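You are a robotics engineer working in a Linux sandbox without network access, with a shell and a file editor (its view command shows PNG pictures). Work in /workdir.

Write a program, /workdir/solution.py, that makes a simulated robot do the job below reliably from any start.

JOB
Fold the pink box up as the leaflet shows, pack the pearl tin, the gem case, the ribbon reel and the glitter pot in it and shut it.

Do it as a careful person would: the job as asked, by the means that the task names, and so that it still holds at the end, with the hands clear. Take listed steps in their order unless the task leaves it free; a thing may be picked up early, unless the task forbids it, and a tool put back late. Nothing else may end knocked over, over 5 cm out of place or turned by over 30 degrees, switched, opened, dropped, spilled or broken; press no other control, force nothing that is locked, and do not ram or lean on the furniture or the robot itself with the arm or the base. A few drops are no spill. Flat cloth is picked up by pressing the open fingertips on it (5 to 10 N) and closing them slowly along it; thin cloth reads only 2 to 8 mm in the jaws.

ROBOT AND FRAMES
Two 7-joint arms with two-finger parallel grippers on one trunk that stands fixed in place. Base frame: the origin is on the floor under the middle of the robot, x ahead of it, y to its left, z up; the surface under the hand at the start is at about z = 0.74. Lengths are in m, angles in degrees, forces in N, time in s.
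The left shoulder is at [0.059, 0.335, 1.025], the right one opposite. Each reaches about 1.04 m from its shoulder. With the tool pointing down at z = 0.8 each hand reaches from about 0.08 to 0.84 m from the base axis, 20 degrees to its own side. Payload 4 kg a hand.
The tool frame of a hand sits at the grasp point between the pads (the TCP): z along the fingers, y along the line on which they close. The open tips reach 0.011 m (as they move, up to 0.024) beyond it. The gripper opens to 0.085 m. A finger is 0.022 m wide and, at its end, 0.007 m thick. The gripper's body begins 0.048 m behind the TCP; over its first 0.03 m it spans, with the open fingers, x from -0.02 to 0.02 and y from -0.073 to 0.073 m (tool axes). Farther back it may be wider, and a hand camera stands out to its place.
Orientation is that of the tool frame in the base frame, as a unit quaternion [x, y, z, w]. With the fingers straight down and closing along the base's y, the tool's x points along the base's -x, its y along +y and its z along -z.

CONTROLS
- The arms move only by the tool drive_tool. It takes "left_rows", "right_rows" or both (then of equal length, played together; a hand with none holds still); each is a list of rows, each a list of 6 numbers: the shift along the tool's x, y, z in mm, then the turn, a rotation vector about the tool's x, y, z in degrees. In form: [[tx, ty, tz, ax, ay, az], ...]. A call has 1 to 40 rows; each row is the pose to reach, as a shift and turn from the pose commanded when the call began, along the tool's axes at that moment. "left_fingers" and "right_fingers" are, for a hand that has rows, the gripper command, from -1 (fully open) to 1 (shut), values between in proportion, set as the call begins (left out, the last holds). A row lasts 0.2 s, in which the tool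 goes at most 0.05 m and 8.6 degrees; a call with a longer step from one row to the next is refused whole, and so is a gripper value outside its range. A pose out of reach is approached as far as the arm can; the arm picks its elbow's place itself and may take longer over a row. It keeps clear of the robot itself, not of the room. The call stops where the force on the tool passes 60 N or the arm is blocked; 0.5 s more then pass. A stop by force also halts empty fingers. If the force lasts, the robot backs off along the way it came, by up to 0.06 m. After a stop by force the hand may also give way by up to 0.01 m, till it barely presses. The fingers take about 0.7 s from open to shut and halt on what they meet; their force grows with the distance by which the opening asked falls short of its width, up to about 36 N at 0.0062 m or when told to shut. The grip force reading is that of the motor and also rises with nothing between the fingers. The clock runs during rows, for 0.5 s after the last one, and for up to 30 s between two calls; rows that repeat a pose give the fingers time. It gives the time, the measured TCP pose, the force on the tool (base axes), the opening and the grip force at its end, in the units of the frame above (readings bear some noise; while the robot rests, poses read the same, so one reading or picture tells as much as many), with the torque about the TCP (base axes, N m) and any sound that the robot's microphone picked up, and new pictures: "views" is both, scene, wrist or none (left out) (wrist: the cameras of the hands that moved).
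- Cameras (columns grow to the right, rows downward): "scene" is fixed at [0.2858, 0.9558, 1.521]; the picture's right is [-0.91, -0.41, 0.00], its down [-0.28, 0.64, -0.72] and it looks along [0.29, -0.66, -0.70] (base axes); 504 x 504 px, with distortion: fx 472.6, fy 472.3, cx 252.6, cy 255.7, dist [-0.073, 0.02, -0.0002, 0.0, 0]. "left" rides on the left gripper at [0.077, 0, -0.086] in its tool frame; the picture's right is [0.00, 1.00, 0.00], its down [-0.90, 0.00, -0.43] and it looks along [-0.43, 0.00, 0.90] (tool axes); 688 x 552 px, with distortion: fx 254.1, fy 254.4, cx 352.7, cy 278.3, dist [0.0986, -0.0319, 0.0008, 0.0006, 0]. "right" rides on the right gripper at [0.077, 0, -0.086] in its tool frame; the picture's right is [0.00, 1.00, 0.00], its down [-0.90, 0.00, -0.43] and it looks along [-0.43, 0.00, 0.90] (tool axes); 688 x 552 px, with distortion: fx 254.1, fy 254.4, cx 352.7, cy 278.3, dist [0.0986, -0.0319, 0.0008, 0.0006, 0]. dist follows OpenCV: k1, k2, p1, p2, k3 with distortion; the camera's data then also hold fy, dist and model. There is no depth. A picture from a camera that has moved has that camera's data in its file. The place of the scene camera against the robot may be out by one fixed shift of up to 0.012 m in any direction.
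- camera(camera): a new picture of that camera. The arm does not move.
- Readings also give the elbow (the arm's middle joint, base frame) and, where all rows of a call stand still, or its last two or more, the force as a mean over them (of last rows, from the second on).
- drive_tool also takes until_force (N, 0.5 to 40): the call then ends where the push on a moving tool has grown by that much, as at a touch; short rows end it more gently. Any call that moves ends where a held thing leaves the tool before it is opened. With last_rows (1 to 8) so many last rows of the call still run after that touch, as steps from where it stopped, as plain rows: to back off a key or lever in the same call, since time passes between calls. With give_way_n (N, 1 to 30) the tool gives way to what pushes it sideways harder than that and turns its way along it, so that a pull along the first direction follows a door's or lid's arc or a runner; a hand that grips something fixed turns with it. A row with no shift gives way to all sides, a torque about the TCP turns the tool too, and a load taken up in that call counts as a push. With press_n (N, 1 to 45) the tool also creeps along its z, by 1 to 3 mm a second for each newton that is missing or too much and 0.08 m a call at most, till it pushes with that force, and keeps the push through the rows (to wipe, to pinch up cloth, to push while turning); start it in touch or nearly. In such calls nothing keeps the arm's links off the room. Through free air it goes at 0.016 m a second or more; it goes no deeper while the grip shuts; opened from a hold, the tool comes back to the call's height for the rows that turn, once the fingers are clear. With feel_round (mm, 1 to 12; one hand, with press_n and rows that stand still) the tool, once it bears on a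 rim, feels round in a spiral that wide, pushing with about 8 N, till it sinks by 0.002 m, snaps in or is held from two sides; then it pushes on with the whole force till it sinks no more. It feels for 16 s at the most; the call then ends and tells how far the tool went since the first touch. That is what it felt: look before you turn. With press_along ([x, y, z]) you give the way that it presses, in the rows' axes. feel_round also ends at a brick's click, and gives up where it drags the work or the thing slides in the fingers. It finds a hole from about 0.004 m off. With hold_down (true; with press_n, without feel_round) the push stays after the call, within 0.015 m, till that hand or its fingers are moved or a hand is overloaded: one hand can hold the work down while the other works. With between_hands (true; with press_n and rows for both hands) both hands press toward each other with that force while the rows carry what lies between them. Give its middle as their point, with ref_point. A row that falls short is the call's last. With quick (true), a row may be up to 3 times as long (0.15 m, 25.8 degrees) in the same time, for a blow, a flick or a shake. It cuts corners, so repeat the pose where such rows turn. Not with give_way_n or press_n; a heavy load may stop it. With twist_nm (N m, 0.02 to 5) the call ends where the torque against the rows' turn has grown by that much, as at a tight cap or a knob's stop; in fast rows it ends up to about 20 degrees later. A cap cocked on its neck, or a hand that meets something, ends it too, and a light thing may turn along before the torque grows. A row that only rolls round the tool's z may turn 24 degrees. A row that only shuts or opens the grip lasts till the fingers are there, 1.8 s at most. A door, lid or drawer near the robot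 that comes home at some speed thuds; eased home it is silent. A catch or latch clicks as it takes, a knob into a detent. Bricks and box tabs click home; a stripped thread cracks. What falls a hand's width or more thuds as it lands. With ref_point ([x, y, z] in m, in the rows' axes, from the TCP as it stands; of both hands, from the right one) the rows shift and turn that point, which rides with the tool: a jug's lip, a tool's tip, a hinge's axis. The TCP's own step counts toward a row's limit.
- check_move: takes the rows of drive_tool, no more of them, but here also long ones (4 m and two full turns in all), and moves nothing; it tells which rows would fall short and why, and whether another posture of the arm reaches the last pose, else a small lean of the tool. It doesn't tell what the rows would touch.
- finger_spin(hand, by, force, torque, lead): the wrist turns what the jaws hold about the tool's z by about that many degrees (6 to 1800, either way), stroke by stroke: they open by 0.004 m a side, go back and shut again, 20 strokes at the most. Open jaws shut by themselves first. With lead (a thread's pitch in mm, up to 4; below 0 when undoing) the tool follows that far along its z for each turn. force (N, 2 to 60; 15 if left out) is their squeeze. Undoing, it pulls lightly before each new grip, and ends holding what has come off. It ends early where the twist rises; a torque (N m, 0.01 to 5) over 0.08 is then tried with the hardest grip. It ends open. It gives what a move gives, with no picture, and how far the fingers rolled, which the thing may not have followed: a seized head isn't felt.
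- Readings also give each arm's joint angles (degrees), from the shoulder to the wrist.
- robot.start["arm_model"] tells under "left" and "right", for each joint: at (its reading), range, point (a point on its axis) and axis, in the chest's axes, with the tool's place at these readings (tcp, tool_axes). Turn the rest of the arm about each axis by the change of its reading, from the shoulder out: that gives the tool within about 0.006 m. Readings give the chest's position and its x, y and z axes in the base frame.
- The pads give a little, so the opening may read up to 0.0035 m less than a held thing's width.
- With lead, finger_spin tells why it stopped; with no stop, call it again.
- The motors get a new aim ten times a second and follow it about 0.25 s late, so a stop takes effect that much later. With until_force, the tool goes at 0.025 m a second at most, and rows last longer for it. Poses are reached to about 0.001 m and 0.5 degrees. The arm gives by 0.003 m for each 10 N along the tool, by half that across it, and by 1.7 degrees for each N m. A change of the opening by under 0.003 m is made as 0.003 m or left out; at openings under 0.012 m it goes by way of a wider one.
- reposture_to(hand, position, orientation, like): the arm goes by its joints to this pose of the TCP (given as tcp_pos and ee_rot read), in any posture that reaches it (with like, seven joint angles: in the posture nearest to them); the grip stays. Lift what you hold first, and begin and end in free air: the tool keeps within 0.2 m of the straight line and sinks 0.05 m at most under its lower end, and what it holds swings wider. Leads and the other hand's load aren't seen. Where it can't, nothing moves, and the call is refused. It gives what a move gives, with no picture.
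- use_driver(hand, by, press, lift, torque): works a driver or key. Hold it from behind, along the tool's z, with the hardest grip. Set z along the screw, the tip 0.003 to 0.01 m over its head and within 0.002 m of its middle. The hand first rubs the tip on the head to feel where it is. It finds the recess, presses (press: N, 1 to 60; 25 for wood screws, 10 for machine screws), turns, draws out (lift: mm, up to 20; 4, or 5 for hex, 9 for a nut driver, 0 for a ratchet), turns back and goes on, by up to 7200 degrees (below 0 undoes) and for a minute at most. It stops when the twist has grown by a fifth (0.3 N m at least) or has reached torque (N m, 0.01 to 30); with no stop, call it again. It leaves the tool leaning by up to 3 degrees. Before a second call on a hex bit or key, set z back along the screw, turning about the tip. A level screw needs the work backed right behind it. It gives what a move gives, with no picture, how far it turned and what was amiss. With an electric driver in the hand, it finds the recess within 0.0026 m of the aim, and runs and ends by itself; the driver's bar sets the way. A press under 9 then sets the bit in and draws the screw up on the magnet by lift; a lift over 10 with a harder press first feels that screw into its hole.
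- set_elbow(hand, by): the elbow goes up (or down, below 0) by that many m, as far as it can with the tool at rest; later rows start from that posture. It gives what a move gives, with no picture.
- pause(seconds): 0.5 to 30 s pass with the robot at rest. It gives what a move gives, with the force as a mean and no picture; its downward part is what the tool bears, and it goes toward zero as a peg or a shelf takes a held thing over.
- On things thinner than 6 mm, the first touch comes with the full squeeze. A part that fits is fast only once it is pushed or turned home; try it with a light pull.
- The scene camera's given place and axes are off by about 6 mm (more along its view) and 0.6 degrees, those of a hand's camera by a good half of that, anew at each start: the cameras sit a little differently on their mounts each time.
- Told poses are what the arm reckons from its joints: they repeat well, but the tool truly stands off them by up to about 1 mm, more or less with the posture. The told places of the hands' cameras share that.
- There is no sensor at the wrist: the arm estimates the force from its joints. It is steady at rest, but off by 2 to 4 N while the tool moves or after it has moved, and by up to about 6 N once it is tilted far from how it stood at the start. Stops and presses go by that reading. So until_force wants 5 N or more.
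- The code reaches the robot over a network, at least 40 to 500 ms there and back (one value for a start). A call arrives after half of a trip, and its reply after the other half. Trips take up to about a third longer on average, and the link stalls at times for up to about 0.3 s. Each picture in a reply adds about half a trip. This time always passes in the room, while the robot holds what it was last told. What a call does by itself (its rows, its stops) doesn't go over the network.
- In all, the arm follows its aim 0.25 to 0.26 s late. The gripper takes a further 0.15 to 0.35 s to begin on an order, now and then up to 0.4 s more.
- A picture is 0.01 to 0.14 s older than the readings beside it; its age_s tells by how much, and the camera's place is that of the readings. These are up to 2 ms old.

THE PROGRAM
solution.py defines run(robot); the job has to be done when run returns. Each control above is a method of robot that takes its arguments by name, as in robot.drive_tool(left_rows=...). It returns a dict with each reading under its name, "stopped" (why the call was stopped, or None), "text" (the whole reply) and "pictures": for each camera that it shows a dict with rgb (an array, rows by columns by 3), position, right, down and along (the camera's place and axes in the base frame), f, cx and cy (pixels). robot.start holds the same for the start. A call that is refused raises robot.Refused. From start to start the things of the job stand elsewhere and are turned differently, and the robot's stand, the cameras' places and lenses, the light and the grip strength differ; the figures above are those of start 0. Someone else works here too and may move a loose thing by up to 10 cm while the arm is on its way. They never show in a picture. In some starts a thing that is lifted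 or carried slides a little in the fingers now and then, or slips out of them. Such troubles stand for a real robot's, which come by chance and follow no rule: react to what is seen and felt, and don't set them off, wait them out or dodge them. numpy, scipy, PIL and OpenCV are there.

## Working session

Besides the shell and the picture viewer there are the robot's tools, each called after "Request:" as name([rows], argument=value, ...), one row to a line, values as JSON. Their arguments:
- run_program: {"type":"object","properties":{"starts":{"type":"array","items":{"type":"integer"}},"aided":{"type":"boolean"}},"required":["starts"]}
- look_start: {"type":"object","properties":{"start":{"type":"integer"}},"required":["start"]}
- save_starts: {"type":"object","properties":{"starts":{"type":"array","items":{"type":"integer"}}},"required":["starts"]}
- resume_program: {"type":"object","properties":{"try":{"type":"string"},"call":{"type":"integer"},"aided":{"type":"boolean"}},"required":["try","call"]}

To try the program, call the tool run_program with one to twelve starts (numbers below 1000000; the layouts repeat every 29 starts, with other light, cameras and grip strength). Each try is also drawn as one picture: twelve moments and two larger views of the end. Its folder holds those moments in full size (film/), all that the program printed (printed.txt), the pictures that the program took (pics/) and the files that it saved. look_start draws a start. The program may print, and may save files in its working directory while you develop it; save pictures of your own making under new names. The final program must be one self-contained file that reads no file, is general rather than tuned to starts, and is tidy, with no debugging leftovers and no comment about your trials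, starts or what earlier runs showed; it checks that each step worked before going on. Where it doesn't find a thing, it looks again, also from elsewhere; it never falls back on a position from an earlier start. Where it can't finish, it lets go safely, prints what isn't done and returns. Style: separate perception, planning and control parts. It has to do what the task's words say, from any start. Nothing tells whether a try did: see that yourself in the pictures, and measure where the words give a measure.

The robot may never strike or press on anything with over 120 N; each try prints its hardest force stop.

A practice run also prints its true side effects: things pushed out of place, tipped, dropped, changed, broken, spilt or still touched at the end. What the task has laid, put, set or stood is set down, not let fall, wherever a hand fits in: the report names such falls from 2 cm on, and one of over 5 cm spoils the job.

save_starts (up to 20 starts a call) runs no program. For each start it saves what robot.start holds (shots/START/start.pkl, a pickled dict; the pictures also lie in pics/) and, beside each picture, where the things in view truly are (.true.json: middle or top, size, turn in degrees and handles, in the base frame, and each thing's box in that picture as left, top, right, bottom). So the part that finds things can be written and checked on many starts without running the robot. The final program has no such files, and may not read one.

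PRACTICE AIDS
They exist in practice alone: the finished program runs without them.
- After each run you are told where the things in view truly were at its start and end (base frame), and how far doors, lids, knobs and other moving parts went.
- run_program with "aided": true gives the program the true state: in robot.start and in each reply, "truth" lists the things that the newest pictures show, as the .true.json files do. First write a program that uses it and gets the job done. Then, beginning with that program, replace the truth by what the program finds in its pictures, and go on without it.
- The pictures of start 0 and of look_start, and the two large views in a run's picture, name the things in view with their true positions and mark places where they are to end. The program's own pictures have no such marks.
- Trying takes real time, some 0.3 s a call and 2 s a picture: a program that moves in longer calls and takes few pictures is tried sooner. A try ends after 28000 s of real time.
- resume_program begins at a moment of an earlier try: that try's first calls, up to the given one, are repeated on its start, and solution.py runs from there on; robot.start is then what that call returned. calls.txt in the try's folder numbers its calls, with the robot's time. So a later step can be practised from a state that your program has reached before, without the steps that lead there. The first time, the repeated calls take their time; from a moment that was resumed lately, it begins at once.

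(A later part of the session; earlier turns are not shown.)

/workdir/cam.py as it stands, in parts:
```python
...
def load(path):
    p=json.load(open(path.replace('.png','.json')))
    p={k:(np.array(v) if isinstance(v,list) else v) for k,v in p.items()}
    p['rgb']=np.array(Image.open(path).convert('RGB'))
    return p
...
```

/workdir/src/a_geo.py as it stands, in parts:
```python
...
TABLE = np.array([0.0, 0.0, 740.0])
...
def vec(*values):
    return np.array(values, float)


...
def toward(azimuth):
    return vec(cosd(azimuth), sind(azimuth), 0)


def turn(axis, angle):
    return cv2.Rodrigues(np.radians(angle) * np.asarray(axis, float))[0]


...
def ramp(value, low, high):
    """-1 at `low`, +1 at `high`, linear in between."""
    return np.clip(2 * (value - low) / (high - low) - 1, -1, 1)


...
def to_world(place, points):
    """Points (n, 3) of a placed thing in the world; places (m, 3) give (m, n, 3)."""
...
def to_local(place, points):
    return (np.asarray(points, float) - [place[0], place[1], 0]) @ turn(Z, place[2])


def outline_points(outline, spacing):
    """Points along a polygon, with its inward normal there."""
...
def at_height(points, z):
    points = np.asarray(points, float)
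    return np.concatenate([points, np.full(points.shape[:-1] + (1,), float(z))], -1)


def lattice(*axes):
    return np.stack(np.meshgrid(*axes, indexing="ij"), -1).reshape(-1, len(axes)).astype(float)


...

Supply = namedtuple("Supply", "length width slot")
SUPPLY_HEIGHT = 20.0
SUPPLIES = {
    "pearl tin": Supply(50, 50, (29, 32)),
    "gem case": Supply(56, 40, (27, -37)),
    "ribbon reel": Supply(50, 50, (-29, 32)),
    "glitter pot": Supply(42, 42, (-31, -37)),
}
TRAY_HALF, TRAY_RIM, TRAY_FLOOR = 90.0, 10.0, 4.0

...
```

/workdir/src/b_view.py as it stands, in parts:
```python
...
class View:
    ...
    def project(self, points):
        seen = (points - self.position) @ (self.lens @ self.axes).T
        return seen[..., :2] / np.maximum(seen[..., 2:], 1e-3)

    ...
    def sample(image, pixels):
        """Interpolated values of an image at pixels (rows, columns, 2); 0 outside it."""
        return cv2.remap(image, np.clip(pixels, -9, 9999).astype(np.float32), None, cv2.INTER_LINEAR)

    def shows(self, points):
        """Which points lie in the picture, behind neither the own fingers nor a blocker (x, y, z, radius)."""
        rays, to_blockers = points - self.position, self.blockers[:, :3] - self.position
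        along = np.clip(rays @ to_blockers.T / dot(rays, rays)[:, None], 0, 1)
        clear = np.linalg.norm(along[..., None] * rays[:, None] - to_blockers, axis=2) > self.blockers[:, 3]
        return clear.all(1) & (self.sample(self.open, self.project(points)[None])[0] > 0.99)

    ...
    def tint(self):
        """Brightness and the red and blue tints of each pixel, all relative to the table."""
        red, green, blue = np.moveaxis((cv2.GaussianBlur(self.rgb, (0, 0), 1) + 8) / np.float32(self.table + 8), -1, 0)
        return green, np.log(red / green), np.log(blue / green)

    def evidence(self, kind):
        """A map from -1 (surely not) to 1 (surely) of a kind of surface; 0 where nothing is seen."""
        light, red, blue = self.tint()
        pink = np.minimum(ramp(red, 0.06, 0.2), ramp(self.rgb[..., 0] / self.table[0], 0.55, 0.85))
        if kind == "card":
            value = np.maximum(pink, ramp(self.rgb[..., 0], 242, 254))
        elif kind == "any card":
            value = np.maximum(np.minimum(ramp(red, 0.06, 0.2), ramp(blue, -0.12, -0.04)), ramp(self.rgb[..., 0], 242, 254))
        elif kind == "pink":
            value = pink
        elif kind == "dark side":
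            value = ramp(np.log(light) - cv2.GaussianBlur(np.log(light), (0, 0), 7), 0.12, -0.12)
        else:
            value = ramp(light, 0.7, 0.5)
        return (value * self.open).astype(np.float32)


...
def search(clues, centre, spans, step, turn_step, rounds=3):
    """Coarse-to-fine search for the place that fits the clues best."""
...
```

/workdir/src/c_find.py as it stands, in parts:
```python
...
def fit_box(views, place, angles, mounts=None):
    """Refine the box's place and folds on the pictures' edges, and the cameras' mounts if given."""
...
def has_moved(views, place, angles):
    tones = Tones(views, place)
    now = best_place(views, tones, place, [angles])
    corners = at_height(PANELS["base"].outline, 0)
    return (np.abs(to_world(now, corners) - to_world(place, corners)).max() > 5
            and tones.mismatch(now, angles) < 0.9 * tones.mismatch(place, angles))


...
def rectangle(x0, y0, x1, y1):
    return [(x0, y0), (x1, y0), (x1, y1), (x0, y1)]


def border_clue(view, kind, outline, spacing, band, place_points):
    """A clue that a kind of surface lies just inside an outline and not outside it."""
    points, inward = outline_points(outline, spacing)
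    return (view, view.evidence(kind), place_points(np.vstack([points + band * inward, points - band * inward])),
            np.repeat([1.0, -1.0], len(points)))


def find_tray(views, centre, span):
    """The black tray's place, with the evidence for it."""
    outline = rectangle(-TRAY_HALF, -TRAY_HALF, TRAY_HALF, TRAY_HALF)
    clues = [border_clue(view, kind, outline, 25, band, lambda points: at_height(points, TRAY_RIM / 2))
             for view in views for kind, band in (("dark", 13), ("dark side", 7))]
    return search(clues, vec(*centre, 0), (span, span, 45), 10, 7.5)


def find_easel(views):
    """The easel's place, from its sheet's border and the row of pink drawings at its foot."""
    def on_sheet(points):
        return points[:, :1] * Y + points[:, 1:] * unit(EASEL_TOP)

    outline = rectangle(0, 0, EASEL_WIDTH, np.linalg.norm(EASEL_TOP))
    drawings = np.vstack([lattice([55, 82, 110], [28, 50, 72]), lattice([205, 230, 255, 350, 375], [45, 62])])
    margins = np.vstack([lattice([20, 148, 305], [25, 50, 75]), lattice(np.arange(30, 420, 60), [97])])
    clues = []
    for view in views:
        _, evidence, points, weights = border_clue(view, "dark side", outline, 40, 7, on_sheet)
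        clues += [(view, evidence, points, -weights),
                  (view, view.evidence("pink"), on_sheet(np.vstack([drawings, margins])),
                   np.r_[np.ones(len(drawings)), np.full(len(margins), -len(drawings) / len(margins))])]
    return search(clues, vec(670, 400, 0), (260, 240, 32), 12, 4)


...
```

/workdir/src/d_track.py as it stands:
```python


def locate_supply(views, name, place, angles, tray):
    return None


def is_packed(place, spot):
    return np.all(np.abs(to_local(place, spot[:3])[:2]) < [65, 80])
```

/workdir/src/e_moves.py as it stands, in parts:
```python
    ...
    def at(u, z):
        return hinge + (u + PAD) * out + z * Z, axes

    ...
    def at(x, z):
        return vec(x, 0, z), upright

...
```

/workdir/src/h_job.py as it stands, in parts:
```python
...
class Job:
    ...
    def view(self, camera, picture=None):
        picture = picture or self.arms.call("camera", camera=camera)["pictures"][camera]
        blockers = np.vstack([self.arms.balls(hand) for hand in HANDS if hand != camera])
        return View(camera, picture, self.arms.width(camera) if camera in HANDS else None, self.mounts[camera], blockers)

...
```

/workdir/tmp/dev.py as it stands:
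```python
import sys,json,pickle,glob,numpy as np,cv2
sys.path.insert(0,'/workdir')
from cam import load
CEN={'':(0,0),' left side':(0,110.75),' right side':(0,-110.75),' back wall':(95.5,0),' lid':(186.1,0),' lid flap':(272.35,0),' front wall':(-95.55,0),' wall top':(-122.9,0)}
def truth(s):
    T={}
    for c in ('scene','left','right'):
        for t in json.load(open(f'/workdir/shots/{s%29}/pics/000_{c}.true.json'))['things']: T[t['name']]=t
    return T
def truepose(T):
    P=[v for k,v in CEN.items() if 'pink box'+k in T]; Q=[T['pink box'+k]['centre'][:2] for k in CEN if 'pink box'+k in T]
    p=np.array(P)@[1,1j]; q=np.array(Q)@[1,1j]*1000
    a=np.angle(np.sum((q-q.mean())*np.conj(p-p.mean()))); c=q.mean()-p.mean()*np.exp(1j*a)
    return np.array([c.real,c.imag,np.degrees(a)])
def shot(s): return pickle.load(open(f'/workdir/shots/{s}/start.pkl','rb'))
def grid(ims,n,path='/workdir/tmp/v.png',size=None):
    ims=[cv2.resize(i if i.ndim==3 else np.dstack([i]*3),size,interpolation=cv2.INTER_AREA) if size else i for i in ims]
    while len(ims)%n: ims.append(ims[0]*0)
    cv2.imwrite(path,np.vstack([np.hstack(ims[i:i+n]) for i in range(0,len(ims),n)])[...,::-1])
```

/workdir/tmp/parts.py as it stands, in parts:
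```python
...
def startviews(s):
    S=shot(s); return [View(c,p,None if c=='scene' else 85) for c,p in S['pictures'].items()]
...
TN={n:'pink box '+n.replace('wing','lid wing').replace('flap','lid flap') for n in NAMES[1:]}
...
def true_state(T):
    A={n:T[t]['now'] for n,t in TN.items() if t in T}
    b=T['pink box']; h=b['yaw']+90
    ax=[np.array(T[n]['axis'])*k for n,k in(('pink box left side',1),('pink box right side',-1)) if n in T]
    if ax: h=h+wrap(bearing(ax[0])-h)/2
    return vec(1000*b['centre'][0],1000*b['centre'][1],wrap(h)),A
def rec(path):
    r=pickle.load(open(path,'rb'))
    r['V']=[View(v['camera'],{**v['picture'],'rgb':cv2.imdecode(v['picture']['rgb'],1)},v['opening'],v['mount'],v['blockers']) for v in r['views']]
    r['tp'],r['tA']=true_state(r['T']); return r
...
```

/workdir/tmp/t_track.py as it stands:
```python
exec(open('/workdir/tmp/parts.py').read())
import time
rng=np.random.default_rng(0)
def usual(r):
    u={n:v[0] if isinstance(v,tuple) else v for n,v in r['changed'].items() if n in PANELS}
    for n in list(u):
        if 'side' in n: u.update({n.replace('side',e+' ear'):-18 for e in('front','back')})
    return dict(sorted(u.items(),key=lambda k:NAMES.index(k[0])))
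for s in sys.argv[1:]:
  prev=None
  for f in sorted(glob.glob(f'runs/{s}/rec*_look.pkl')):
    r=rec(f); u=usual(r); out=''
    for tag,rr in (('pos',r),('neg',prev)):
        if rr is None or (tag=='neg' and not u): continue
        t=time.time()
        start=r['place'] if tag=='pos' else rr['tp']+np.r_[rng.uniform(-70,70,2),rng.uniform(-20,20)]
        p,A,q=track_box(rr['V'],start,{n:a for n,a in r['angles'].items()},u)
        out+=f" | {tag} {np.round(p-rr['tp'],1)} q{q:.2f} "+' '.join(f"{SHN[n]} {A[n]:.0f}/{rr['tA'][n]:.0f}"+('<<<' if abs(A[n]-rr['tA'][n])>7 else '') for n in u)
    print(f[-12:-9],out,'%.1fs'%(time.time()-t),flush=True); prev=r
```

```bash
cd /workdir && python3 - <<'E'
p='tmp/parts.py'; s=open(p).read()
s=s.replace("    b=T['pink box']; h=b['yaw']+90\n","    A={**dict.fromkeys(TN,0),**A}; b=T['pink box']; h=b['yaw']+90\n")
open(p,'w').write(s)
E
export OMP_NUM_THREADS=1 OPENBLAS_NUM_THREADS=1
(python3 tmp/t_track.py 059_start25 059_start7 > tmp/o1 2>&1 &  python3 tmp/t_track.py 059_start2 059_start14 > tmp/o2 2>&1; wait); cat tmp/o1 tmp/o2
```

```text
001  | pos [0.1 0.5 0.2] q0.96  0.5s
003  | pos [ 0.2  0.2 -0. ] q0.88 LS 91/90 LFE -24/-25 LBE -24/-25 | neg [0.1 0.7 0.2] q0.91 LS -1/0 LFE 134/-0<<< LBE 0/0 2.1s
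005  | pos [-0.   0.1  0.3] q0.93  0.6s
007  | pos [-0.2  0.   0.3] q0.80 RS 91/91 RFE -24/-28 RBE -22/-28 | neg [-0.   0.1  0.3] q0.93 RS 1/0 RFE 0/0 RBE 0/0 2.6s
009  | pos [ 0.1  0.2 -0. ] q0.77 LFE 85/82 | neg [-0.2  0.   0.3] q0.80 LFE -25/-25 1.4s
011  | pos [0.1 0.8 0.5] q0.74 RFE 83/81 | neg [0.2 0.2 0. ] q0.77 RFE -27/-28 1.5s
013  | pos [-0.2  0.4  0.2] q0.73 FW 91/89 WT 84/88 IW 90/91 | neg [0.  0.8 0.5] q0.74 FW 0/0 WT 1/1 IW 0/-0 2.3s
015  | pos [-0.3 -0.6  0.2] q0.70 LBE 106/103 | neg [-0.3  0.4  0.2] q0.73 LBE -23/-25 1.6s
017  | pos [-0.3  0.3  0.3] q0.69 RBE 100/102 | neg [-0.4 -0.6  0.2] q0.70 RBE -25/-27 1.8s
019  | pos [-0.3 -0.6  0.2] q0.70  1.0s
021  | pos [-1.1 -0.4  0.2] q0.67 LW 101/102 | neg [-0.3 -0.6  0.2] q0.70 LW 1/0 1.9s
023  | pos [-0.4 -0.2  0.2] q0.63 RW 101/102 | neg [-1.2 -0.4  0.2] q0.68 RW -1/0 2.1s
025  | pos [-1.5 -0.8  0.4] q0.64 FLAP 46/49 | neg [-0.4 -0.2  0.2] q0.63 FLAP 1/0 1.6s
027  | pos [-0.7 -0.1  0.2] q0.63 BW 38/39 | neg [-1.5 -0.8  0.4] q0.64 BW 1/-0 1.8s
036  | pos [-0.5  0.7  0.3] q0.65  0.7s
038  | pos [ 0.6 -0.1  0.1] q0.73 BW 88/88 LID 94/94 FLAP 40/86<<< | neg [-0.5  0.7  0.4] q0.65 BW 38/38 LID 0/-0 FLAP 47/49 2.5s
001  | pos [-0.7  1.5  0.3] q0.87  0.4s
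003  | pos [-0.1  0.5  0.1] q0.76 RS 91/91 RFE -24/-28 RBE -22/-28 | neg [-0.5  1.4  0.3] q0.87 RS -1/0 RFE -2/-0 RBE 0/0 3.0s
005  | pos [-0.9  0.2 -0.2] q0.76 LS 92/92 LFE -34/-32 LBE -30/-32 | neg [-0.1  0.5  0.1] q0.76 LS 3/0 LFE 0/0 LBE 4/0 4.1s
007  | pos [-0.7  0.7  0. ] q0.77  1.0s
009  | pos [-1.2  1.5 -0.1] q0.77 LFE 79/79 | neg [-0.7  0.7  0. ] q0.77 LFE -32/-32 2.6s
011  | pos [-0.9  1.2 -0.1] q0.75  0.6s
013  | pos [-0.9  0.2  0.1] q0.77 RFE 59/49<<< | neg [-0.9  1.2 -0.1] q0.75 RFE -27/-27 1.7s
015  | pos [-0.5  1.3  0.2] q0.75 RFE 79/77 | neg [-0.9  0.2  0.1] q0.76 RFE 53/49 2.4s
017  | pos [-1.7  0.8 -0.1] q0.80 FW 17/21 WT 53/1<<< IW 0/49<<< | neg [-0.6  1.3  0.2] q0.75 FW 1/0 WT -1/1 IW 0/0 2.8s
019  | pos [-1.7  0.7 -0.1] q0.80 FW 22/21 WT -2/1 IW 54/49 | neg [-1.5  0.7 -0. ] q0.79 FW 21/21 WT -2/1 IW 56/49 3.1s
021  | pos [-0.4  0.7 -0.1] q0.76 FW 20/21 WT -2/1 IW 60/49<<< | neg [-1.5  0.6 -0.1] q0.80 FW 21/21 WT -2/1 IW 56/49 3.1s
023  | pos [-0.1  0.6 -0.1] q0.76 FW 19/21 WT -2/1 IW 60/49<<< | neg [-0.6  0.7 -0.1] q0.78 FW 20/21 WT -2/1 IW 58/49<<< 2.3s
001  | pos [ 0.1  0.6 -0.1] q0.97  0.4s
003  | pos [ 0.4  1.1 -0.1] q0.94 LS 89/87 LFE -18/-13 LBE -14/-13 | neg [-0.1  0.8 -0.1] q0.97 LS -1/-0 LFE 0/-0 LBE 0/0 2.4s
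005  | pos [ 0.3  0.9 -0. ] q0.93  0.9s
007  | pos [-0.6  0.   0.1] q0.79 RS 91/91 RFE -26/-29 RBE -26/-29 | neg [ 0.3  0.9 -0. ] q0.93 RS 2/0 RFE 0/0 RBE -2/0 3.1s
009  | pos [0.1 0.1 0. ] q0.75 LFE 81/79 | neg [-0.6  0.   0.1] q0.79 LFE -13/-13 2.0s
011  | pos [-0.   0.5  0.2] q0.74 RFE 85/81 | neg [0.1 0.1 0. ] q0.75 RFE -29/-29 1.6s
013  | pos [ 0.6 -1.1  0.2] q0.70 FW 90/89 WT 90/83<<< IW 88/96<<< | neg [0.  0.5 0.1] q0.73 FW 0/0 WT 1/1 IW 0/0 2.4s
015  | pos [-0.2 -0.9  0.4] q0.68 LBE 106/102 | neg [ 0.4 -1.1  0.2] q0.70 LBE -13/-13 1.7s
017  | pos [ 0.6 -1.1  0.2] q0.66 RBE 102/103 | neg [-0.2 -0.8  0.4] q0.68 RBE -27/-29 1.6s
019  | pos [-0.2 -0.4  0.4] q0.67  0.7s
021  | pos [-0.3 -1.4  0.6] q0.66 LW 101/102 | neg [-0.3 -0.4  0.5] q0.67 LW 1/0 1.6s
023  | pos [-0.6 -1.   0.5] q0.59 RW 102/102 | neg [-0.3 -1.4  0.6] q0.66 RW -2/0 1.7s
025  | pos [-0.7 -0.8  0.4] q0.61 FLAP 49/50 | neg [-0.7 -1.   0.5] q0.59 FLAP 0/0 1.9s
027  | pos [0.8 0.7 0.2] q0.60 BW 43/42 | neg [-0.7 -0.7  0.3] q0.61 BW 3/-0 1.5s
036  | pos [1.1 0.2 0.4] q0.61  1.0s
038  | pos [ 0.9 -0.2  0. ] q0.72 BW 88/88 LID 94/94 FLAP 86/86 | neg [1.  0.2 0.4] q0.61 BW 43/41 LID -0/0 FLAP 48/50 2.9s
001  | pos [-1.   1.3  0.1] q0.94  0.5s
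003  | pos [-0.7  1.2  0.1] q0.94 LS 91/91 LFE -26/-28 LBE -22/-28 | neg [-0.9  1.2  0.1] q0.94 LS 3/0 LFE 0/-0 LBE 0/0 2.9s
005  | pos [-1.3  1.1 -0.3] q0.93  0.8s
007  | pos [-1.   0.4 -0.2] q0.80 RS 91/90 RFE -22/-25 RBE -22/-25 | neg [-1.3  1.1 -0.3] q0.93 RS -0/0 RFE 0/0 RBE 0/0 3.1s
009  | pos [-1.1  1.  -0.3] q0.76 LFE 88/82 | neg [-1.   0.4 -0.2] q0.80 LFE -27/-28 1.7s
011  | pos [-0.8  0.8 -0.1] q0.76 RFE 89/84 | neg [-1.   0.9 -0.3] q0.76 RFE -23/-25 2.4s
013  | pos [ 0.1  0.4 -0.3] q0.72 FW 91/89 WT 86/86 IW 90/93 | neg [-0.7  0.8 -0.1] q0.76 FW 0/-0 WT 1/1 IW 0/-0 2.4s
015  | pos [-0.2  0.1 -0.2] q0.68 LBE 98/101 | neg [ 0.   0.5 -0.4] q0.72 LBE -25/-27 2.1s
017  | pos [-0.8  0.3 -0.3] q0.68 RBE 101/103 | neg [-0.2  0.  -0.2] q0.68 RBE -24/-25 1.8s
019  | pos [-0.8 -0.4  0.2] q0.69  0.9s
021  | pos [-0.3  0.8  0.2] q0.67 LW 1/0 | neg [-0.8 -0.4  0.2] q0.69 LW 1/0 1.9s
023  | pos [-0.7  0.1  0.2] q0.69 LW 1/0 | neg [-0.4  0.9  0.2] q0.67 LW 1/0 1.4s
025  | pos [-0.6  0.7  0.3] q0.68 LW 1/0 | neg [-0.7  0.2  0.2] q0.69 LW 1/0 1.7s
027  | pos [-1.3 -0.3  0.3] q0.69 LW 2/0 | neg [-0.6  0.7  0.2] q0.68 LW 1/0 1.7s
```

```bash
cd /workdir && cat > tmp/t_glance.py <<'E'
exec(open('/workdir/tmp/parts.py').read())
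import time
rng=np.random.default_rng(0)
for s in sys.argv[1:]:
  out=''
  for f in sorted(glob.glob(f'runs/{s}/rec*_glance.pkl')):
    r=rec(f); res=''
    for d in (0,2,8,15,40,95):
        a=rng.uniform(0,360); start=r['tp']+d*toward(a)
        res+='M' if has_moved(r['V'],start,r['angles']) else '.'
    p,_,q=fit_box(r['V'],r['tp'],r['angles'])
    out+=f"{f[-14:-11]} {res} {np.abs(p-r['tp']).max():.1f} q{q:.2f} | "
  print(s,out,flush=True)
E
export OMP_NUM_THREADS=1 OPENBLAS_NUM_THREADS=1
time (python3 tmp/t_glance.py 059_start25 059_start7 059_start9 > tmp/o1 2>&1 &  python3 tmp/t_glance.py 059_start2 059_start14 > tmp/o2 2>&1; wait); cat tmp/o1 tmp/o2
```

```text
059_start25 002 ..MMMM 0.3 q0.95 | 004 ..MMMM 1.2 q0.83 | 006 ..MMMM 0.7 q0.96 | 008 ..MMMM 0.9 q0.79 | 010 ..MMMM 0.4 q0.70 | 012 ..MMMM 0.4 q0.79 | 014 ..MMMM 1.3 q0.75 | 016 ..MMMM 0.7 q0.69 | 018 ..MMMM 0.7 q0.73 | 020 ..MMMM 0.9 q0.69 | 022 ..MMMM 0.5 q0.66 | 024 ..MMMM 1.5 q0.68 | 026 ..MMMM 2.4 q0.65 | 037 ..MMMM 3.4 q0.53 | 
059_start7 002 ..MMMM 0.7 q0.95 | 004 ...MMM 1.1 q0.84 | 006 ..MMMM 1.9 q0.88 | 008 ..MMMM 1.5 q0.80 | 010 ..M.MM 1.0 q0.83 | 012 ..MMMM 0.6 q0.71 | 014 ..MMMM 0.8 q0.72 | 016 ..MMMM 1.4 q0.82 | 018 ..MMMM 0.6 q0.74 | 020 ..MMMM 0.5 q0.78 | 022 ...MMM 0.8 q0.79 | 
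059_start9 002 ..MMMM 1.0 q0.95 | 004 ..MMMM 1.4 q0.94 | 006 ..MMMM 0.9 q0.79 | 008 ..MMMM 0.6 q0.75 | 010 ..MMMM 1.4 q0.70 | 012 ..MMMM 1.3 q0.77 | 014 ..MMMM 1.2 q0.69 | 016 ..MMMM 0.9 q0.71 | 018 ..MM.M 1.3 q0.71 | 020 ...MMM 0.8 q0.70 | 022 ..MMMM 0.7 q0.65 | 024 ..MMMM 0.3 q0.65 | 026 ...MMM 2.3 q0.58 | 037 ..MM.M 2.0 q0.50 | 
059_start2 002 ..MMMM 0.3 q0.94 | 004 ..MMMM 0.5 q0.85 | 006 ..MMMM 0.7 q0.95 | 008 ..MMMM 2.6 q0.77 | 010 ..MMMM 1.1 q0.69 | 012 ..MMMM 1.1 q0.77 | 014 ..MMMM 2.4 q0.67 | 016 ..MMMM 1.0 q0.66 | 018 ..MMMM 0.4 q0.65 | 020 ..MMMM 0.6 q0.64 | 022 ...MMM 1.7 q0.63 | 024 ..MMMM 3.1 q0.63 | 026 ...MMM 2.1 q0.54 | 037 ..M..M 3.4 q0.51 | 
059_start14 002 ..MMMM 1.5 q0.94 | 004 ...MMM 0.9 q0.86 | 006 ..MMMM 1.4 q0.95 | 008 ..MMMM 1.6 q0.78 | 010 ..MMMM 0.7 q0.70 | 012 ..MMMM 0.6 q0.80 | 014 ..MMMM 1.4 q0.73 | 016 ..MMMM 1.1 q0.67 | 018 ..MMMM 1.7 q0.70 | 020 ..MMMM 0.5 q0.70 | 022 ...MMM 1.2 q0.69 | 024 ..MMMM 0.6 q0.68 | 026 ..MMMM 1.5 q0.71 | 
real	2m25.264s
user	4m0.108s
sys	0m1.723s
```

```bash
cd /workdir && cat > tmp/t_sup.py <<'E'
exec(open('/workdir/tmp/parts.py').read())
ims=[]
for f in ['059_start9/rec028','059_start9/rec035','059_start2/rec028','059_start2/rec035','059_start25/rec028','059_start25/rec035']:
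    r=rec(f'runs/{f}_supply.pkl'); v=r['V'][0]
    light,red,blue=v.tint(); out=f
    for n in SUPPLIES:
        t=r['T'][n]; c=1000*np.array(t['centre'])-TABLE+10*Z
        row=[]
        for rad in (0,12,19,23):
            pts=c+np.array([rad*toward(a) for a in range(0,360,20)])
            px=v.project(pts)[None]
            row.append([np.median(v.sample(m,px)) for m in (light,red,blue)])
        print(f,n[:6],np.round(c),' | '.join('%.2f %5.2f %5.2f'%tuple(x) for x in row))
    row=[]
    for n in SUPPLIES:
        t=r['T'][n]; c=1000*np.array(t['centre'])-TABLE+10*Z
        g=at_height(lattice(np.arange(-40,40,.5),np.arange(-40,40,.5)),0)+c
        row.append(np.clip(v.sample(v.rgb,v.project(g).reshape(160,160,2)),0,255).astype(np.uint8))
    ims+=row
grid(ims,8)
E
python3 tmp/t_sup.py
```

```text
059_start9/rec028 pearl  [ 371. -152.   24.] 1.42  0.05 -0.10 | 1.37  0.06 -0.09 | 1.37  0.05 -0.09 | 0.88  0.06 -0.08
059_start9/rec028 gem ca [ 296. -114.   24.] 1.89  0.01 -0.01 | 1.92  0.02 -0.01 | 1.68  0.07  0.10 | 1.26  0.17  0.32
059_start9/rec028 ribbon [409. -78.  24.] 0.94 -0.12 -0.06 | 0.88 -0.11 -0.05 | 0.94 -0.09 -0.06 | 0.93  0.04 -0.08
059_start9/rec028 glitte [335. -39.  24.] 1.52  0.10 -0.37 | 1.57  0.10 -0.35 | 1.10  0.14 -0.39 | 0.53  0.10 -0.14
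059_start9/rec035 pearl  [441. 157.  23.] 1.99  0.02  0.03 | 1.98  0.02  0.03 | 1.99  0.02  0.03 | 1.75  0.05  0.03
059_start9/rec035 gem ca [442.  88.  23.] 1.92  0.02 -0.01 | 1.96  0.02 -0.01 | 1.57  0.11  0.14 | 1.32  0.16  0.22
059_start9/rec035 ribbon [384. 157.  23.] 1.89 -0.11 -0.00 | 1.79 -0.09  0.01 | 1.84 -0.07 -0.01 | 1.76  0.03 -0.02
059_start9/rec035 glitte [383.  88.  23.] 1.78  0.08 -0.32 | 1.73  0.09 -0.33 | 1.46  0.16 -0.26 | 0.89  0.31 -0.06
059_start2/rec028 pearl  [546. -24.  24.] 1.79  0.04 -0.09 | 1.72  0.05 -0.09 | 1.75  0.04 -0.08 | 0.74  0.05 -0.05
059_start2/rec028 gem ca [ 578. -102.   24.] 2.08  0.01 -0.05 | 2.07  0.01 -0.05 | 1.53  0.11  0.18 | 1.27  0.14  0.26
059_start2/rec028 ribbon [468. -56.  24.] 1.80 -0.13 -0.02 | 1.70 -0.13 -0.01 | 1.75 -0.10 -0.02 | 1.66  0.01 -0.05
059_start2/rec028 glitte [ 500. -134.   24.] 1.83  0.08 -0.36 | 1.79  0.09 -0.37 | 0.81  0.16 -0.45 | 0.44  0.04  0.00
059_start2/rec035 pearl  [430. 214.  23.] 2.21 -0.04  0.03 | 2.19 -0.04  0.03 | 2.20 -0.04  0.02 | 1.79  0.02  0.02
059_start2/rec035 gem ca [429. 143.  23.] 2.17 -0.04  0.01 | 2.17 -0.03  0.02 | 1.78  0.08  0.14 | 1.52  0.18  0.23
059_start2/rec035 ribbon [371. 211.  23.] 2.20 -0.04  0.03 | 2.13 -0.05  0.03 | 2.20 -0.05  0.02 | 2.06 -0.02  0.01
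059_start2/rec035 glitte [372. 141.  23.] 1.95  0.07 -0.34 | 1.84  0.08 -0.34 | 1.33  0.19 -0.36 | 0.85  0.39 -0.05
059_start25/rec028 pearl  [ 420. -123.   24.] 1.61  0.05 -0.10 | 1.55  0.05 -0.09 | 1.59  0.05 -0.09 | 0.91  0.04 -0.05
059_start25/rec028 gem ca [ 502. -140.   24.] 2.00  0.04 -0.08 | 1.95  0.04 -0.09 | 1.43  0.13  0.15 | 1.10  0.20  0.36
059_start25/rec028 ribbon [ 403. -205.   24.] 1.34 -0.12 -0.04 | 1.27 -0.12 -0.03 | 1.34 -0.10 -0.04 | 1.33  0.02 -0.06
059_start25/rec028 glitte [ 485. -222.   24.] 1.84  0.10 -0.37 | 1.78  0.10 -0.38 | 0.84  0.20 -0.49 | 0.38  0.04 -0.03
059_start25/rec035 pearl  [428. 162.  23.] 2.20  0.02 -0.02 | 2.17  0.02 -0.02 | 2.20  0.02 -0.02 | 1.70  0.05 -0.01
059_start25/rec035 gem ca [428.  93.  23.] 2.00  0.05 -0.07 | 1.89  0.05 -0.07 | 1.46  0.12  0.13 | 1.14  0.20  0.27
059_start25/rec035 ribbon [368. 160.  23.] 1.84 -0.12 -0.01 | 1.73 -0.12 -0.01 | 1.83 -0.10 -0.02 | 1.75  0.02 -0.04
059_start25/rec035 glitte [368.  90.  23.] 1.80  0.11 -0.35 | 1.75  0.11 -0.36 | 1.13  0.20 -0.39 | 0.81  0.37 -0.05
```

View /workdir/tmp/v.png

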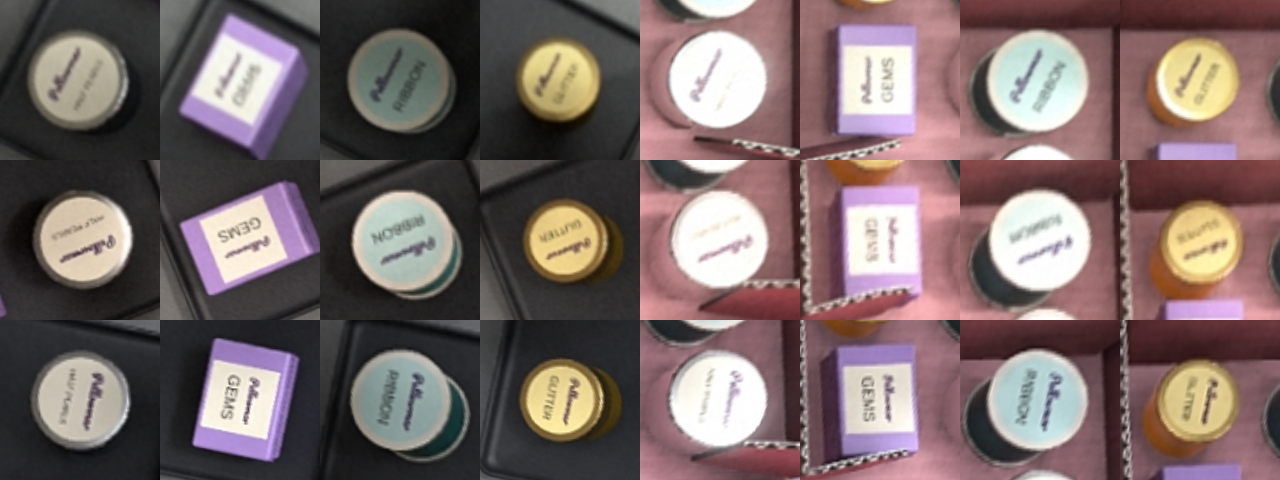

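```bash
cd /workdir && python3 - <<'E'
p='src/a_geo.py'; s=open(p).read()
a=s.index('Supply = namedtuple'); b=s.index('TRAY_HALF, TRAY_RIM')
s=s[:a]+'''# Size, the size of the label, the red and blue tints of the top, and the spot in the box.
Supply = namedtuple("Supply", "length width label tint slot")
SUPPLY_HEIGHT = 20.0
SUPPLIES = {
    "pearl tin": Supply(50, 50, 44, (0.04, -0.06), (29, 32)),
    "gem case": Supply(56, 40, 35, (0.17, 0.27), (27, -37)),
    "ribbon reel": Supply(50, 50, 50, (-0.11, -0.02), (-29, 32)),
    "glitter pot": Supply(42, 42, 35, (0.09, -0.35), (-31, -37)),
}
'''+s[b:]
open(p,'w').write(s)
open('src/d_track.py','w').write('''

# ---------------------------------------------------------------------------- the supplies

def supply_pattern(supply):
    """Points on the rims of a supply's top and label with their inward normals, and points of its colour."""
    if supply.length == supply.width:
        circle = np.array([toward(azimuth)[:2] for azimuth in range(0, 360, 10)])
        outlines, coloured = [circle * supply.width / 2, circle * supply.label / 2], np.vstack([7 * circle, 14 * circle])
    else:
        corners = np.array(rectangle(-0.5, -0.5, 0.5, 0.5))
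        outlines, coloured = [corners * (supply.length, supply.width), corners * supply.label], lattice(
            [-25, -21, 21, 25], np.arange(-16, 17, 4))
    rims, inward = (np.vstack(part) for part in zip(*(outline_points(outline, 1.5) for outline in outlines)))
    return rims, inward, coloured


def mean_over(image, offsets, weights):
    """For each cell of an image, the weighted mean of the cells at some offsets from it."""
    kernel = np.zeros((81, 81), np.float32)
    np.add.at(kernel, tuple(np.round(offsets + 40).astype(int).T), weights / len(offsets))
    return cv2.filter2D(image, -1, kernel, borderType=cv2.BORDER_CONSTANT)


def find_supply(view, name, centre, span, preference=lambda points: 0):
    """A supply's place (its long side's heading last) within a span of a centre, or None."""
    supply, cells = SUPPLIES[name], np.arange(-span - 40, span + 41)
    points = at_height(lattice(centre[0] + cells, centre[1] + cells), TRAY_FLOOR + SUPPLY_HEIGHT)
    pixels = view.project(points).reshape(len(cells), len(cells), 2)
    light, red, blue = (view.sample(image, pixels) for image in view.tint())
    seen = view.sample(view.open, pixels) > 0.99
    slopes = np.array(np.gradient(cv2.GaussianBlur(np.log(light + 0.3), (0, 0), 1)))
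    slopes *= seen / np.sqrt((slopes ** 2).sum(0) + 0.02 ** 2)
    colour = np.float32(ramp(np.hypot(red - supply.tint[0], blue - supply.tint[1]), 0.25, 0.08) * seen)
    bonus = np.broadcast_to(preference(points), len(points)).reshape(seen.shape)
    best = (-np.inf, None)
    for heading in np.arange(-90, 90, 3) if supply.length > supply.width else [0]:
        rims, inward, coloured = (part @ turn(Z, heading)[:2, :2].T for part in supply_pattern(supply))
        outline = sum(mean_over(slope, rims, normal) for slope, normal in zip(slopes, inward.T))
        tinted = mean_over(colour, coloured, 1.0)
        score = np.where((outline > 0.0) & (tinted > -0.3), outline + 0.3 * tinted + bonus, -np.inf)
        cell = np.argmax(score)
        if score.flat[cell] > best[0]:
            best = (score.flat[cell], vec(*points[cell, :2], heading), outline.flat[cell], tinted.flat[cell])
    return best


def is_packed(place, spot):
    return np.all(np.abs(to_local(place, spot[:3])[:2]) < [65, 80])
''')
E
cat > tmp/t_sup.py <<'E'
exec(open('/workdir/tmp/parts.py').read())
import time
for f in sorted(glob.glob('runs/059*/rec*_supply.pkl'))[::3]:
    r=rec(f); v=r['V'][0]; out=f[9:-11]; t0=time.time()
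    for n in SUPPLIES:
        t=r['T'][n]; c=1000*np.array(t['centre'])-TABLE
        mid=(r['tray'][:2]+r['tp'][:2])/2
        b=find_supply(v,n,mid,280)
        w=find_supply(v,n,mid,280,lambda p:-9.*(np.linalg.norm(p[:,:2]-c[:2],axis=1)<30))
        out+=f" | {n[:3]} {np.round(b[1][:2]-c[:2],1)}"+(f" {(b[1][2]-t['yaw']+90)%180-90:.0f}" if 'gem' in n else '')+f" {b[2]:.2f} {b[3]:.2f}"+(f" / {w[2]:.2f} {w[3]:.2f}" if w[1] is not None else '')
    print(out,'%.1f'%(time.time()-t0),flush=True)
E
python3 tmp/t_sup.py
```

```text
start1/rec030 | pea [-252.8  410.1] 0.49 1.00 / 0.49 1.00 | gem [-69.8  79.1] -67 0.21 -0.17 / 0.21 -0.17 | rib [-284.8  403.1] 0.51 0.40 / 0.51 0.40 | gli [-386.8  219.1] 0.35 0.82 / 0.35 0.82 9.9
start1/rec033 | pea [-2.8  4.1] 0.93 0.92 / 0.61 0.90 | gem [-2.8  1.1] -1 0.94 0.87 / 0.09 0.39 | rib [-180.8  343.1] 0.91 0.43 / 0.91 0.43 | gli [-385.8  219.1] 0.38 0.87 / 0.38 0.87 10.1
start1/rec036 | pea [-3.8  2.6] 0.96 0.91 / 0.63 0.93 | gem [-2.8  0.6] -1 0.92 0.85 / 0.26 -0.15 | rib [-1.8  1.6] 0.98 0.92 / 0.94 0.40 | gli [-384.8  219.6] 0.32 0.79 / 0.32 0.79 9.1
start2/rec029 | pea [ 0.7 -0.6] 0.95 0.67 / 0.64 0.82 | gem [-1.3  2.4] -1 0.96 0.84 / 0.25 -0.28 | rib [-1.3  0.4] 0.98 0.98 / 0.94 0.62 | gli [0.7 2.4] 0.98 0.97 / 0.25 0.82 11.9
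start2/rec032 | pea [ 0.7 -0.6] 0.94 0.52 / 0.86 -0.05 | gem [-0.3 -0.6] 2 0.77 0.83 / 0.25 -0.27 | rib [-1.3  0.4] 0.99 0.99 / 0.94 0.72 | gli [0.7 2.4] 0.98 0.98 / 0.27 0.93 9.8
start2/rec035 | pea [ 0.2 -0.6] 0.97 0.60 / 0.93 0.33 | gem [0.2 0.4] 2 0.91 0.83 / 0.40 -0.30 | rib [-0.8 -1.6] 0.98 0.84 / 0.97 0.69 | gli [2.2 0.4] 0.95 0.93 / 0.26 0.92 8.4
start25/rec030 | pea [ 0.5 -1.4] 0.96 0.99 / 0.78 0.82 | gem [0.5 0.6] 0 0.96 0.79 / 0.26 0.00 | rib [ 0.5 -0.4] 0.99 0.97 / 0.96 0.34 | gli [-0.5  0.6] 0.99 0.94 / 0.29 -0.18 8.1
start25/rec033 | pea [ 0.5 -1.4] 0.97 0.98 / 0.69 0.81 | gem [-0.5 -1.4] -2 0.79 0.89 / 0.27 0.00 | rib [ 0.5 -1.4] 0.99 0.93 / 0.98 0.26 | gli [-0.5  0.6] 0.99 0.93 / 0.30 -0.25 8.0
start9/rec028 | pea [0.2 0. ] 0.98 1.00 / 0.77 0.80 | gem [-0.8 -1. ] 0 0.96 0.98 / 0.26 -0.28 | rib [0.2 0. ] 0.99 0.99 / 0.99 -0.22 | gli [0.2 0. ] 0.98 0.99 / 0.21 -0.18 8.2
start9/rec031 | pea [-0.8 -1.5] 0.95 0.76 / 0.60 0.88 | gem [-0.8 -1.5] 0 0.87 1.00 / 0.25 -0.28 | rib [-0.8  0.5] 0.98 0.99 / 0.97 0.14 | gli [0.2 0.5] 0.97 0.99 / 0.21 -0.18 7.6
start9/rec034 | pea [-0.8 -1.5] 0.95 0.81 / 0.88 0.18 | gem [-0.8 -2.5] 0 0.88 1.00 / 0.28 -0.25 | rib [ 0.2 -0.5] 0.98 0.93 / 0.98 0.19 | gli [0.2 0.5] 0.97 0.99 / 0.19 -0.14 7.4
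```

```bash
cd /workdir && python3 - <<'E'
import json
T=json.load(open('shots/1/pics/000_scene.true.json'))['things']
for t in T:
    if not t['name'].startswith('pink box '): print(t)
E
ls runs/059_start1/pics | head -30; cat tmp/t_t3.py | head -40; cat cam.py | head -30; ls -d runs/05[6-9]* runs/06*
```

```text
{'name': 'pink box', 'centre': [0.53, 0.141, 0.741], 'size': [0.173, 0.143, 0.003], 'yaw': -12.0, 'tilt': 0, 'foot_top_z': [0.74, 0.743], 'box': [270, 246, 358, 304]}
{'name': 'pearl tin', 'centre': [0.534, -0.214, 0.754], 'size': [0.05, 0.05, 0.02], 'yaw': 71.0, 'tilt': 0, 'foot_top_z': [0.744, 0.764], 'box': [350, 198, 367, 212]}
{'name': 'gem case', 'centre': [0.561, -0.134, 0.754], 'size': [0.056, 0.04, 0.02], 'yaw': 71.0, 'tilt': 0, 'foot_top_z': [0.744, 0.764], 'box': [330, 206, 353, 223]}
{'name': 'ribbon reel', 'centre': [0.613, -0.241, 0.754], 'size': [0.05, 0.05, 0.02], 'yaw': 71.0, 'tilt': 0, 'foot_top_z': [0.744, 0.764], 'box': [333, 187, 346, 201]}
{'name': 'glitter pot', 'centre': [0.64, -0.162, 0.754], 'size': [0.042, 0.042, 0.02], 'yaw': 71.0, 'tilt': 0, 'foot_top_z': [0.744, 0.764], 'box': [320, 197, 328, 209]}
{'name': 'supplies tray', 'centre': [0.587, -0.188, 0.745], 'size': [0.18, 0.18, 0.01], 'yaw': 71.0, 'tilt': 0, 'foot_top_z': [0.74, 0.75], 'box': [300, 186, 380, 230]}
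000_left.json
000_left.png
000_right.json
000_right.png
000_scene.json
000_scene.png
005_left.json
005_left.png
006_right.json
006_right.png
013_left.json
013_left.png
014_right.json
014_right.png
021_left.json
021_left.png
022_right.json
022_right.png
024_scene.json
024_scene.png
027_left.json
027_left.png
029_right.json
029_right.png
036_left.json
036_left.png
037_right.json
037_right.png
057_left.json
057_left.png
exec(open('/workdir/tmp/t_plan.py').read().split("if __name__")[0])
room=Room(vec(0,-900,0),vec(2000,0,0),0)
TRUNK_FRONT=-500; ARM_GAP=400
for p in((400,220,-20),(440,220,-20),(480,220,-20),(400,220,-5),(440,140,-20),(450,175,-4)): print(p,400-2*room.plan_strain(plan_front({}),vec(*p)[None]))
C=chain('left')
for n,pl,A in C: print(n,400-2*room.plan_strain(pl,vec(400,170,-8)[None]))
import numpy as np, cv2, json, pickle
from PIL import Image
def load(path):
    p=json.load(open(path.replace('.png','.json')))
    p={k:(np.array(v) if isinstance(v,list) else v) for k,v in p.items()}
    p['rgb']=np.array(Image.open(path).convert('RGB'))
    return p
def K(p): return np.array([[p['f'],0,p['cx']],[0,p.get('fy',p['f']),p['cy']],[0,0,1.]])
def Rm(p): return np.array([p['right'],p['down'],p['along']],float)
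def proj(p,X):
    X=np.asarray(X,float); sh=X.shape[:-1]
    c=(X.reshape(-1,3)-p['position'])@Rm(p).T
    x=c[:,0]/c[:,2]; y=c[:,1]/c[:,2]
    k1,k2,p1,p2,k3=p['dist']; r=x*x+y*y; g=1+k1*r+k2*r*r+k3*r**3
    xd=x*g+2*p1*x*y+p2*(r+2*x*x); yd=y*g+p1*(r+2*y*y)+2*p2*x*y
    u=np.stack([p['f']*xd+p['cx'],p['fy']*yd+p['cy']],-1)
    u[(c[:,2]<=0)|(r>3.2)]=-1000
    return u.reshape(sh+(2,))
def ray(p,uv):
    uv=np.asarray(uv,float).reshape(-1,1,2)
    n=cv2.undistortPoints(uv,K(p),np.asarray(p['dist'],float)).reshape(-1,2)
    return np.c_[n,np.ones(len(n))]@Rm(p)
def onz(p,uv,z):
    d=ray(p,uv); t=(z-p['position'][2])/d[:,2]
    return p['position']+d*t[:,None]
def plane(p,o,ex,ey,xr,yr,res):
    xs=np.arange(xr[0],xr[1],res); ys=np.arange(yr[0],yr[1],res)
    X=np.asarray(o)+xs[None,:,None]*np.asarray(ex)+ys[:,None,None]*np.asarray(ey)
    u=proj(p,X).astype(np.float32)
    return cv2.remap(p['rgb'],u[...,0],u[...,1],cv2.INTER_CUBIC)
runs/056_start9
runs/057_start16
runs/057_start2
runs/057_start25
runs/057_start7
runs/058_start9
runs/059_start1
runs/059_start14
runs/059_start2
runs/059_start25
runs/059_start7
runs/059_start9
runs/060_start1
runs/060_start14
runs/060_start7
```

```bash
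cd /workdir && python3 - <<'E'
p='src/d_track.py'; s=open(p).read()
a=s.index('def find_supply(')
s=s[:a]+'''def match_supply(view, name, centre, span, headings, preference):
    """The best place for a supply within a span of a centre, and how well its rims show there."""
    supply, cells = SUPPLIES[name], np.arange(-span - 40, span + 41)
    points = at_height(lattice(centre[0] + cells, centre[1] + cells), TRAY_FLOOR + SUPPLY_HEIGHT)
    pixels = view.project(points).reshape(len(cells), len(cells), 2)
    light, red, blue = (view.sample(image, pixels) for image in view.tint())
    seen = view.sample(view.open, pixels) > 0.99
    slopes = np.array(np.gradient(cv2.GaussianBlur(np.log(light + 0.3), (0, 0), 1)))
    slopes *= seen / np.sqrt((slopes ** 2).sum(0) + 0.02 ** 2)
    colour = np.float32(ramp(np.hypot(red - supply.tint[0], blue - supply.tint[1]), 0.25, 0.08) * seen)
    bonus, pattern, found = preference(points).reshape(seen.shape), supply_pattern(supply), []
    for heading in headings if supply.length > supply.width else [0]:
        rims, inward, coloured = (part @ turn(Z, heading)[:2, :2].T for part in pattern)
        rim = sum(mean_over(slope, rims, normal) for slope, normal in zip(slopes, inward.T))
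        tinted = mean_over(colour, coloured, 1.0)
        score = rim + 0.3 * tinted + bonus - (tinted < -0.3)
        cell = np.argmax(score)
        found.append((score.flat[cell], vec(*points[cell, :2], heading), rim.flat[cell] * (tinted.flat[cell] > -0.3)))
    return max(found, key=lambda entry: entry[0])[1:]


def find_supply(view, name, centre, span, preference=lambda points: 0 * points[:, 0]):
    """A supply's place, with the heading of its long side, or None."""
    rough, _ = match_supply(view, name, centre, span, np.arange(0, 180, 30), preference)
    spot, rim = match_supply(view, name, rough, 5, rough[2] + np.arange(-21, 22, 1.5), preference)
    return spot if rim > 0.55 else None


def find_supplies(view, box, tray):
    """The places of the supplies that show; two that look alike are told apart by their slots."""
    spots = {}

    def preference(name, points):
        def near(spot, distance):
            return np.hypot(*(points[:, :2] - spot[:2]).T) < distance

        slots = sum(near(to_world(box, vec(*supply.slot, 0)), 18) * (0.2 if other == name else -0.2)
                    for other, supply in SUPPLIES.items())
        return slots - sum(2 * near(spot, 25) for spot in spots.values())

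    for name in sorted(SUPPLIES, key=lambda name: -np.hypot(*SUPPLIES[name].tint)):
        spot = find_supply(view, name, 0.6 * tray + 0.4 * box, 310, partial(preference, name))
        if spot is not None:
            spots[name] = spot
    return spots


def is_packed(box, spot):
    return np.all(np.abs(to_local(box, vec(*spot[:2], 0))[:2]) < [65, 80])


def foot_of(view, spot, tray):
    """The middle of a supply's foot, which may stand on the tray or beside it."""
    top = vec(*spot[:2], TRAY_FLOOR + SUPPLY_HEIGHT)
    if np.abs(to_local(tray, top)[:2]).max() > TRAY_HALF:
        top = top + (top - view.position) * TRAY_FLOOR / (view.position - top)[2]
    return top - SUPPLY_HEIGHT * Z
'''
open(p,'w').write(s)

p='src/c_find.py'; s=open(p).read()
a=s.index('def find_tray'); b=s.index('def find_easel')
s=s[:a]+'''def find_tray(views):
    """The black tray's place, sought around the purple gem case, with the evidence for it."""
    top = at_height(lattice([-20, 0, 20], [-20, 0, 20]), TRAY_FLOOR + SUPPLY_HEIGHT)
    gem, _ = search([(view, (view.evidence("purple") + view.open) / 2, top, np.ones(len(top))) for view in views],
                    vec(520, 0, 0), (300, 500, 0), 10, 1, rounds=1)
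    outline = rectangle(-TRAY_HALF, -TRAY_HALF, TRAY_HALF, TRAY_HALF)
    clues = [border_clue(view, kind, outline, 25, band, lambda points: at_height(points, TRAY_RIM / 2))
             for view in views if view.shows(gem[None])[0] for kind, band in (("dark", 13), ("dark side", 7))]
    return search(clues, gem, (80, 80, 45), 10, 7.5)


'''+s[b:]
open(p,'w').write(s)
p='src/b_view.py'; s=open(p).read()
s=s.replace('''        elif kind == "dark side":''','''        elif kind == "purple":
            value = np.minimum(ramp(blue - 0.6 * red, 0.05, 0.15), ramp(red, 0.02, 0.08))
        elif kind == "dark side":''')
open(p,'w').write(s)
E
cat > tmp/t_sup.py <<'E'
exec(open('/workdir/tmp/parts.py').read())
import time
for f in sorted(glob.glob('runs/059_start[29]*/rec*_supply.pkl'))[::2]:
    r=rec(f); v=r['V'][0]; out=f[9:-11]; t0=time.time()
    S=find_supplies(v,r['tp'],r['tray'])
    for n in SUPPLIES:
        t=r['T'][n]; c=1000*np.array(t['centre'])-TABLE
        out+=f" | {n[:3]} "+(f"{np.round(S[n][:2]-c[:2],1)}"+(f" {(S[n][2]-t['yaw']+90)%180-90:.0f}" if 'gem' in n else '') if n in S else 'NONE')
    print(out,'%.1f'%(time.time()-t0),flush=True)
E
cat > tmp/t_tray.py <<'E'
exec(open('/workdir/tmp/parts.py').read())
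out=''
for s in range(29):
    V=startviews(s); t=truth(s)['supplies tray']
    p,q=find_tray(V)
    out+=f"{s}: {np.round(p[:2]-1000*np.array(t['centre'][:2]))} {(p[2]-t['yaw']+45)%90-45:.0f} q{q:.2f} | "
print(out)
E
export OMP_NUM_THREADS=1 OPENBLAS_NUM_THREADS=1
(python3 tmp/t_sup.py > tmp/o1 2>&1 &  python3 tmp/t_tray.py > tmp/o2 2>&1; wait); cat tmp/o1 tmp/o2
```

```text
start2/rec028 | pea [-0.8  2.3] | gem [-0.8  2.3] 0 | rib [-0.8  0.3] | gli [0.2 2.3] 1.5
start2/rec030 | pea [ 0.6 -0.3] | gem [-1.4  1.7] 0 | rib [-1.4  0.7] | gli [0.6 2.7] 1.7
start2/rec032 | pea [ 0.6 -0.3] | gem [-0.4 -0.3] 2 | rib [-1.4  0.7] | gli [0.6 2.7] 1.3
start2/rec034 | pea [ 0.6 -0.3] | gem [-0.4 -0.3] 2 | rib [-0.4 -1.3] | gli [0.6 2.7] 1.4
start25/rec028 | pea [0.6 1.1] | gem [-1.4  1.1] 0 | rib [ 0.6 -0.9] | gli [-0.4  0.1] 1.9
start25/rec030 | pea [ 0.6 -1.9] | gem [-1.4  1.1] 0 | rib [0.6 0.1] | gli [0.6 0.1] 2.0
start25/rec032 | pea [ 0.6 -1.3] | gem [-0.4 -2.3] -2 | rib [ 0.6 -0.3] | gli [-0.4  0.7] 2.0
start25/rec034 | pea [ 0.6 -1.9] | gem [-0.4 -1.9] -0 | rib [ 0.6 -1.9] | gli [-0.4  0.1] 1.4
start9/rec028 | pea [0.  0.2] | gem [ 0.  -0.8] 0 | rib [0.  0.2] | gli [0.  0.2] 1.2
start9/rec030 | pea [ 0.  -1.4] | gem [ 0.  -0.4] 0 | rib [ 0.  -0.4] | gli [0.  0.6] 1.2
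start9/rec032 | pea [ 0.  -1.4] | gem [-1.  -2.4] 0 | rib [-1.  -0.4] | gli [ 0.  -0.4] 1.3
start9/rec034 | pea [ 0.  -2.4] | gem [-1.  -2.4] 0 | rib [ 0.  -0.4] | gli [ 0.  -0.4] 1.2
Traceback (most recent call last):
  File "/workdir/tmp/t_tray.py", line 4, in <module>
    V=startviews(s); t=truth(s)['supplies tray']
                       ~~~~~~~~^^^^^^^^^^^^^^^^^
KeyError: 'supplies tray'
```

```bash
cd /workdir && sed -i "s/t=truth(s)\['supplies tray'\]/t=truth(s).get('supplies tray')\n    if t is None: out+=f'{s}: unseen q{find_tray(V)[1]:.2f} | '; continue/" tmp/t_tray.py && python3 tmp/t_tray.py
```

```text
0: [ 4. -6.] -1 q0.60 | 1: [3. 6.] -0 q0.54 | 2: [ 5. -2.] 0 q0.70 | 3: [ 3. -3.] 0 q0.51 | 4: unseen q0.48 | 5: unseen q0.50 | 6: [ 1. -6.] 0 q0.57 | 7: [ 2. -5.] 4 q0.52 | 8: [ 2. -2.] -1 q0.51 | 9: [5. 2.] 3 q0.32 | 10: [ 1. -8.] -0 q0.53 | 11: [-3. -1.] -0 q0.64 | 12: [ 5. -2.] -1 q0.57 | 13: unseen q0.61 | 14: unseen q0.58 | 15: [ 6. -5.] -1 q0.57 | 16: [5. 0.] -1 q0.69 | 17: [-1. -4.] -0 q0.43 | 18: [ 1. -5.] -1 q0.51 | 19: [-0. -4.] 1 q0.38 | 20: unseen q0.57 | 21: unseen q0.37 | 22: [-2.  1.] -0 q0.64 | 23: [-4. -1.] 0 q0.55 | 24: [5. 1.] 4 q0.46 | 25: unseen q0.43 | 26: unseen q0.34 | 27: [ 6. -6.] 0 q0.47 | 28: [-4.  4.] 0 q0.42 | 
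```

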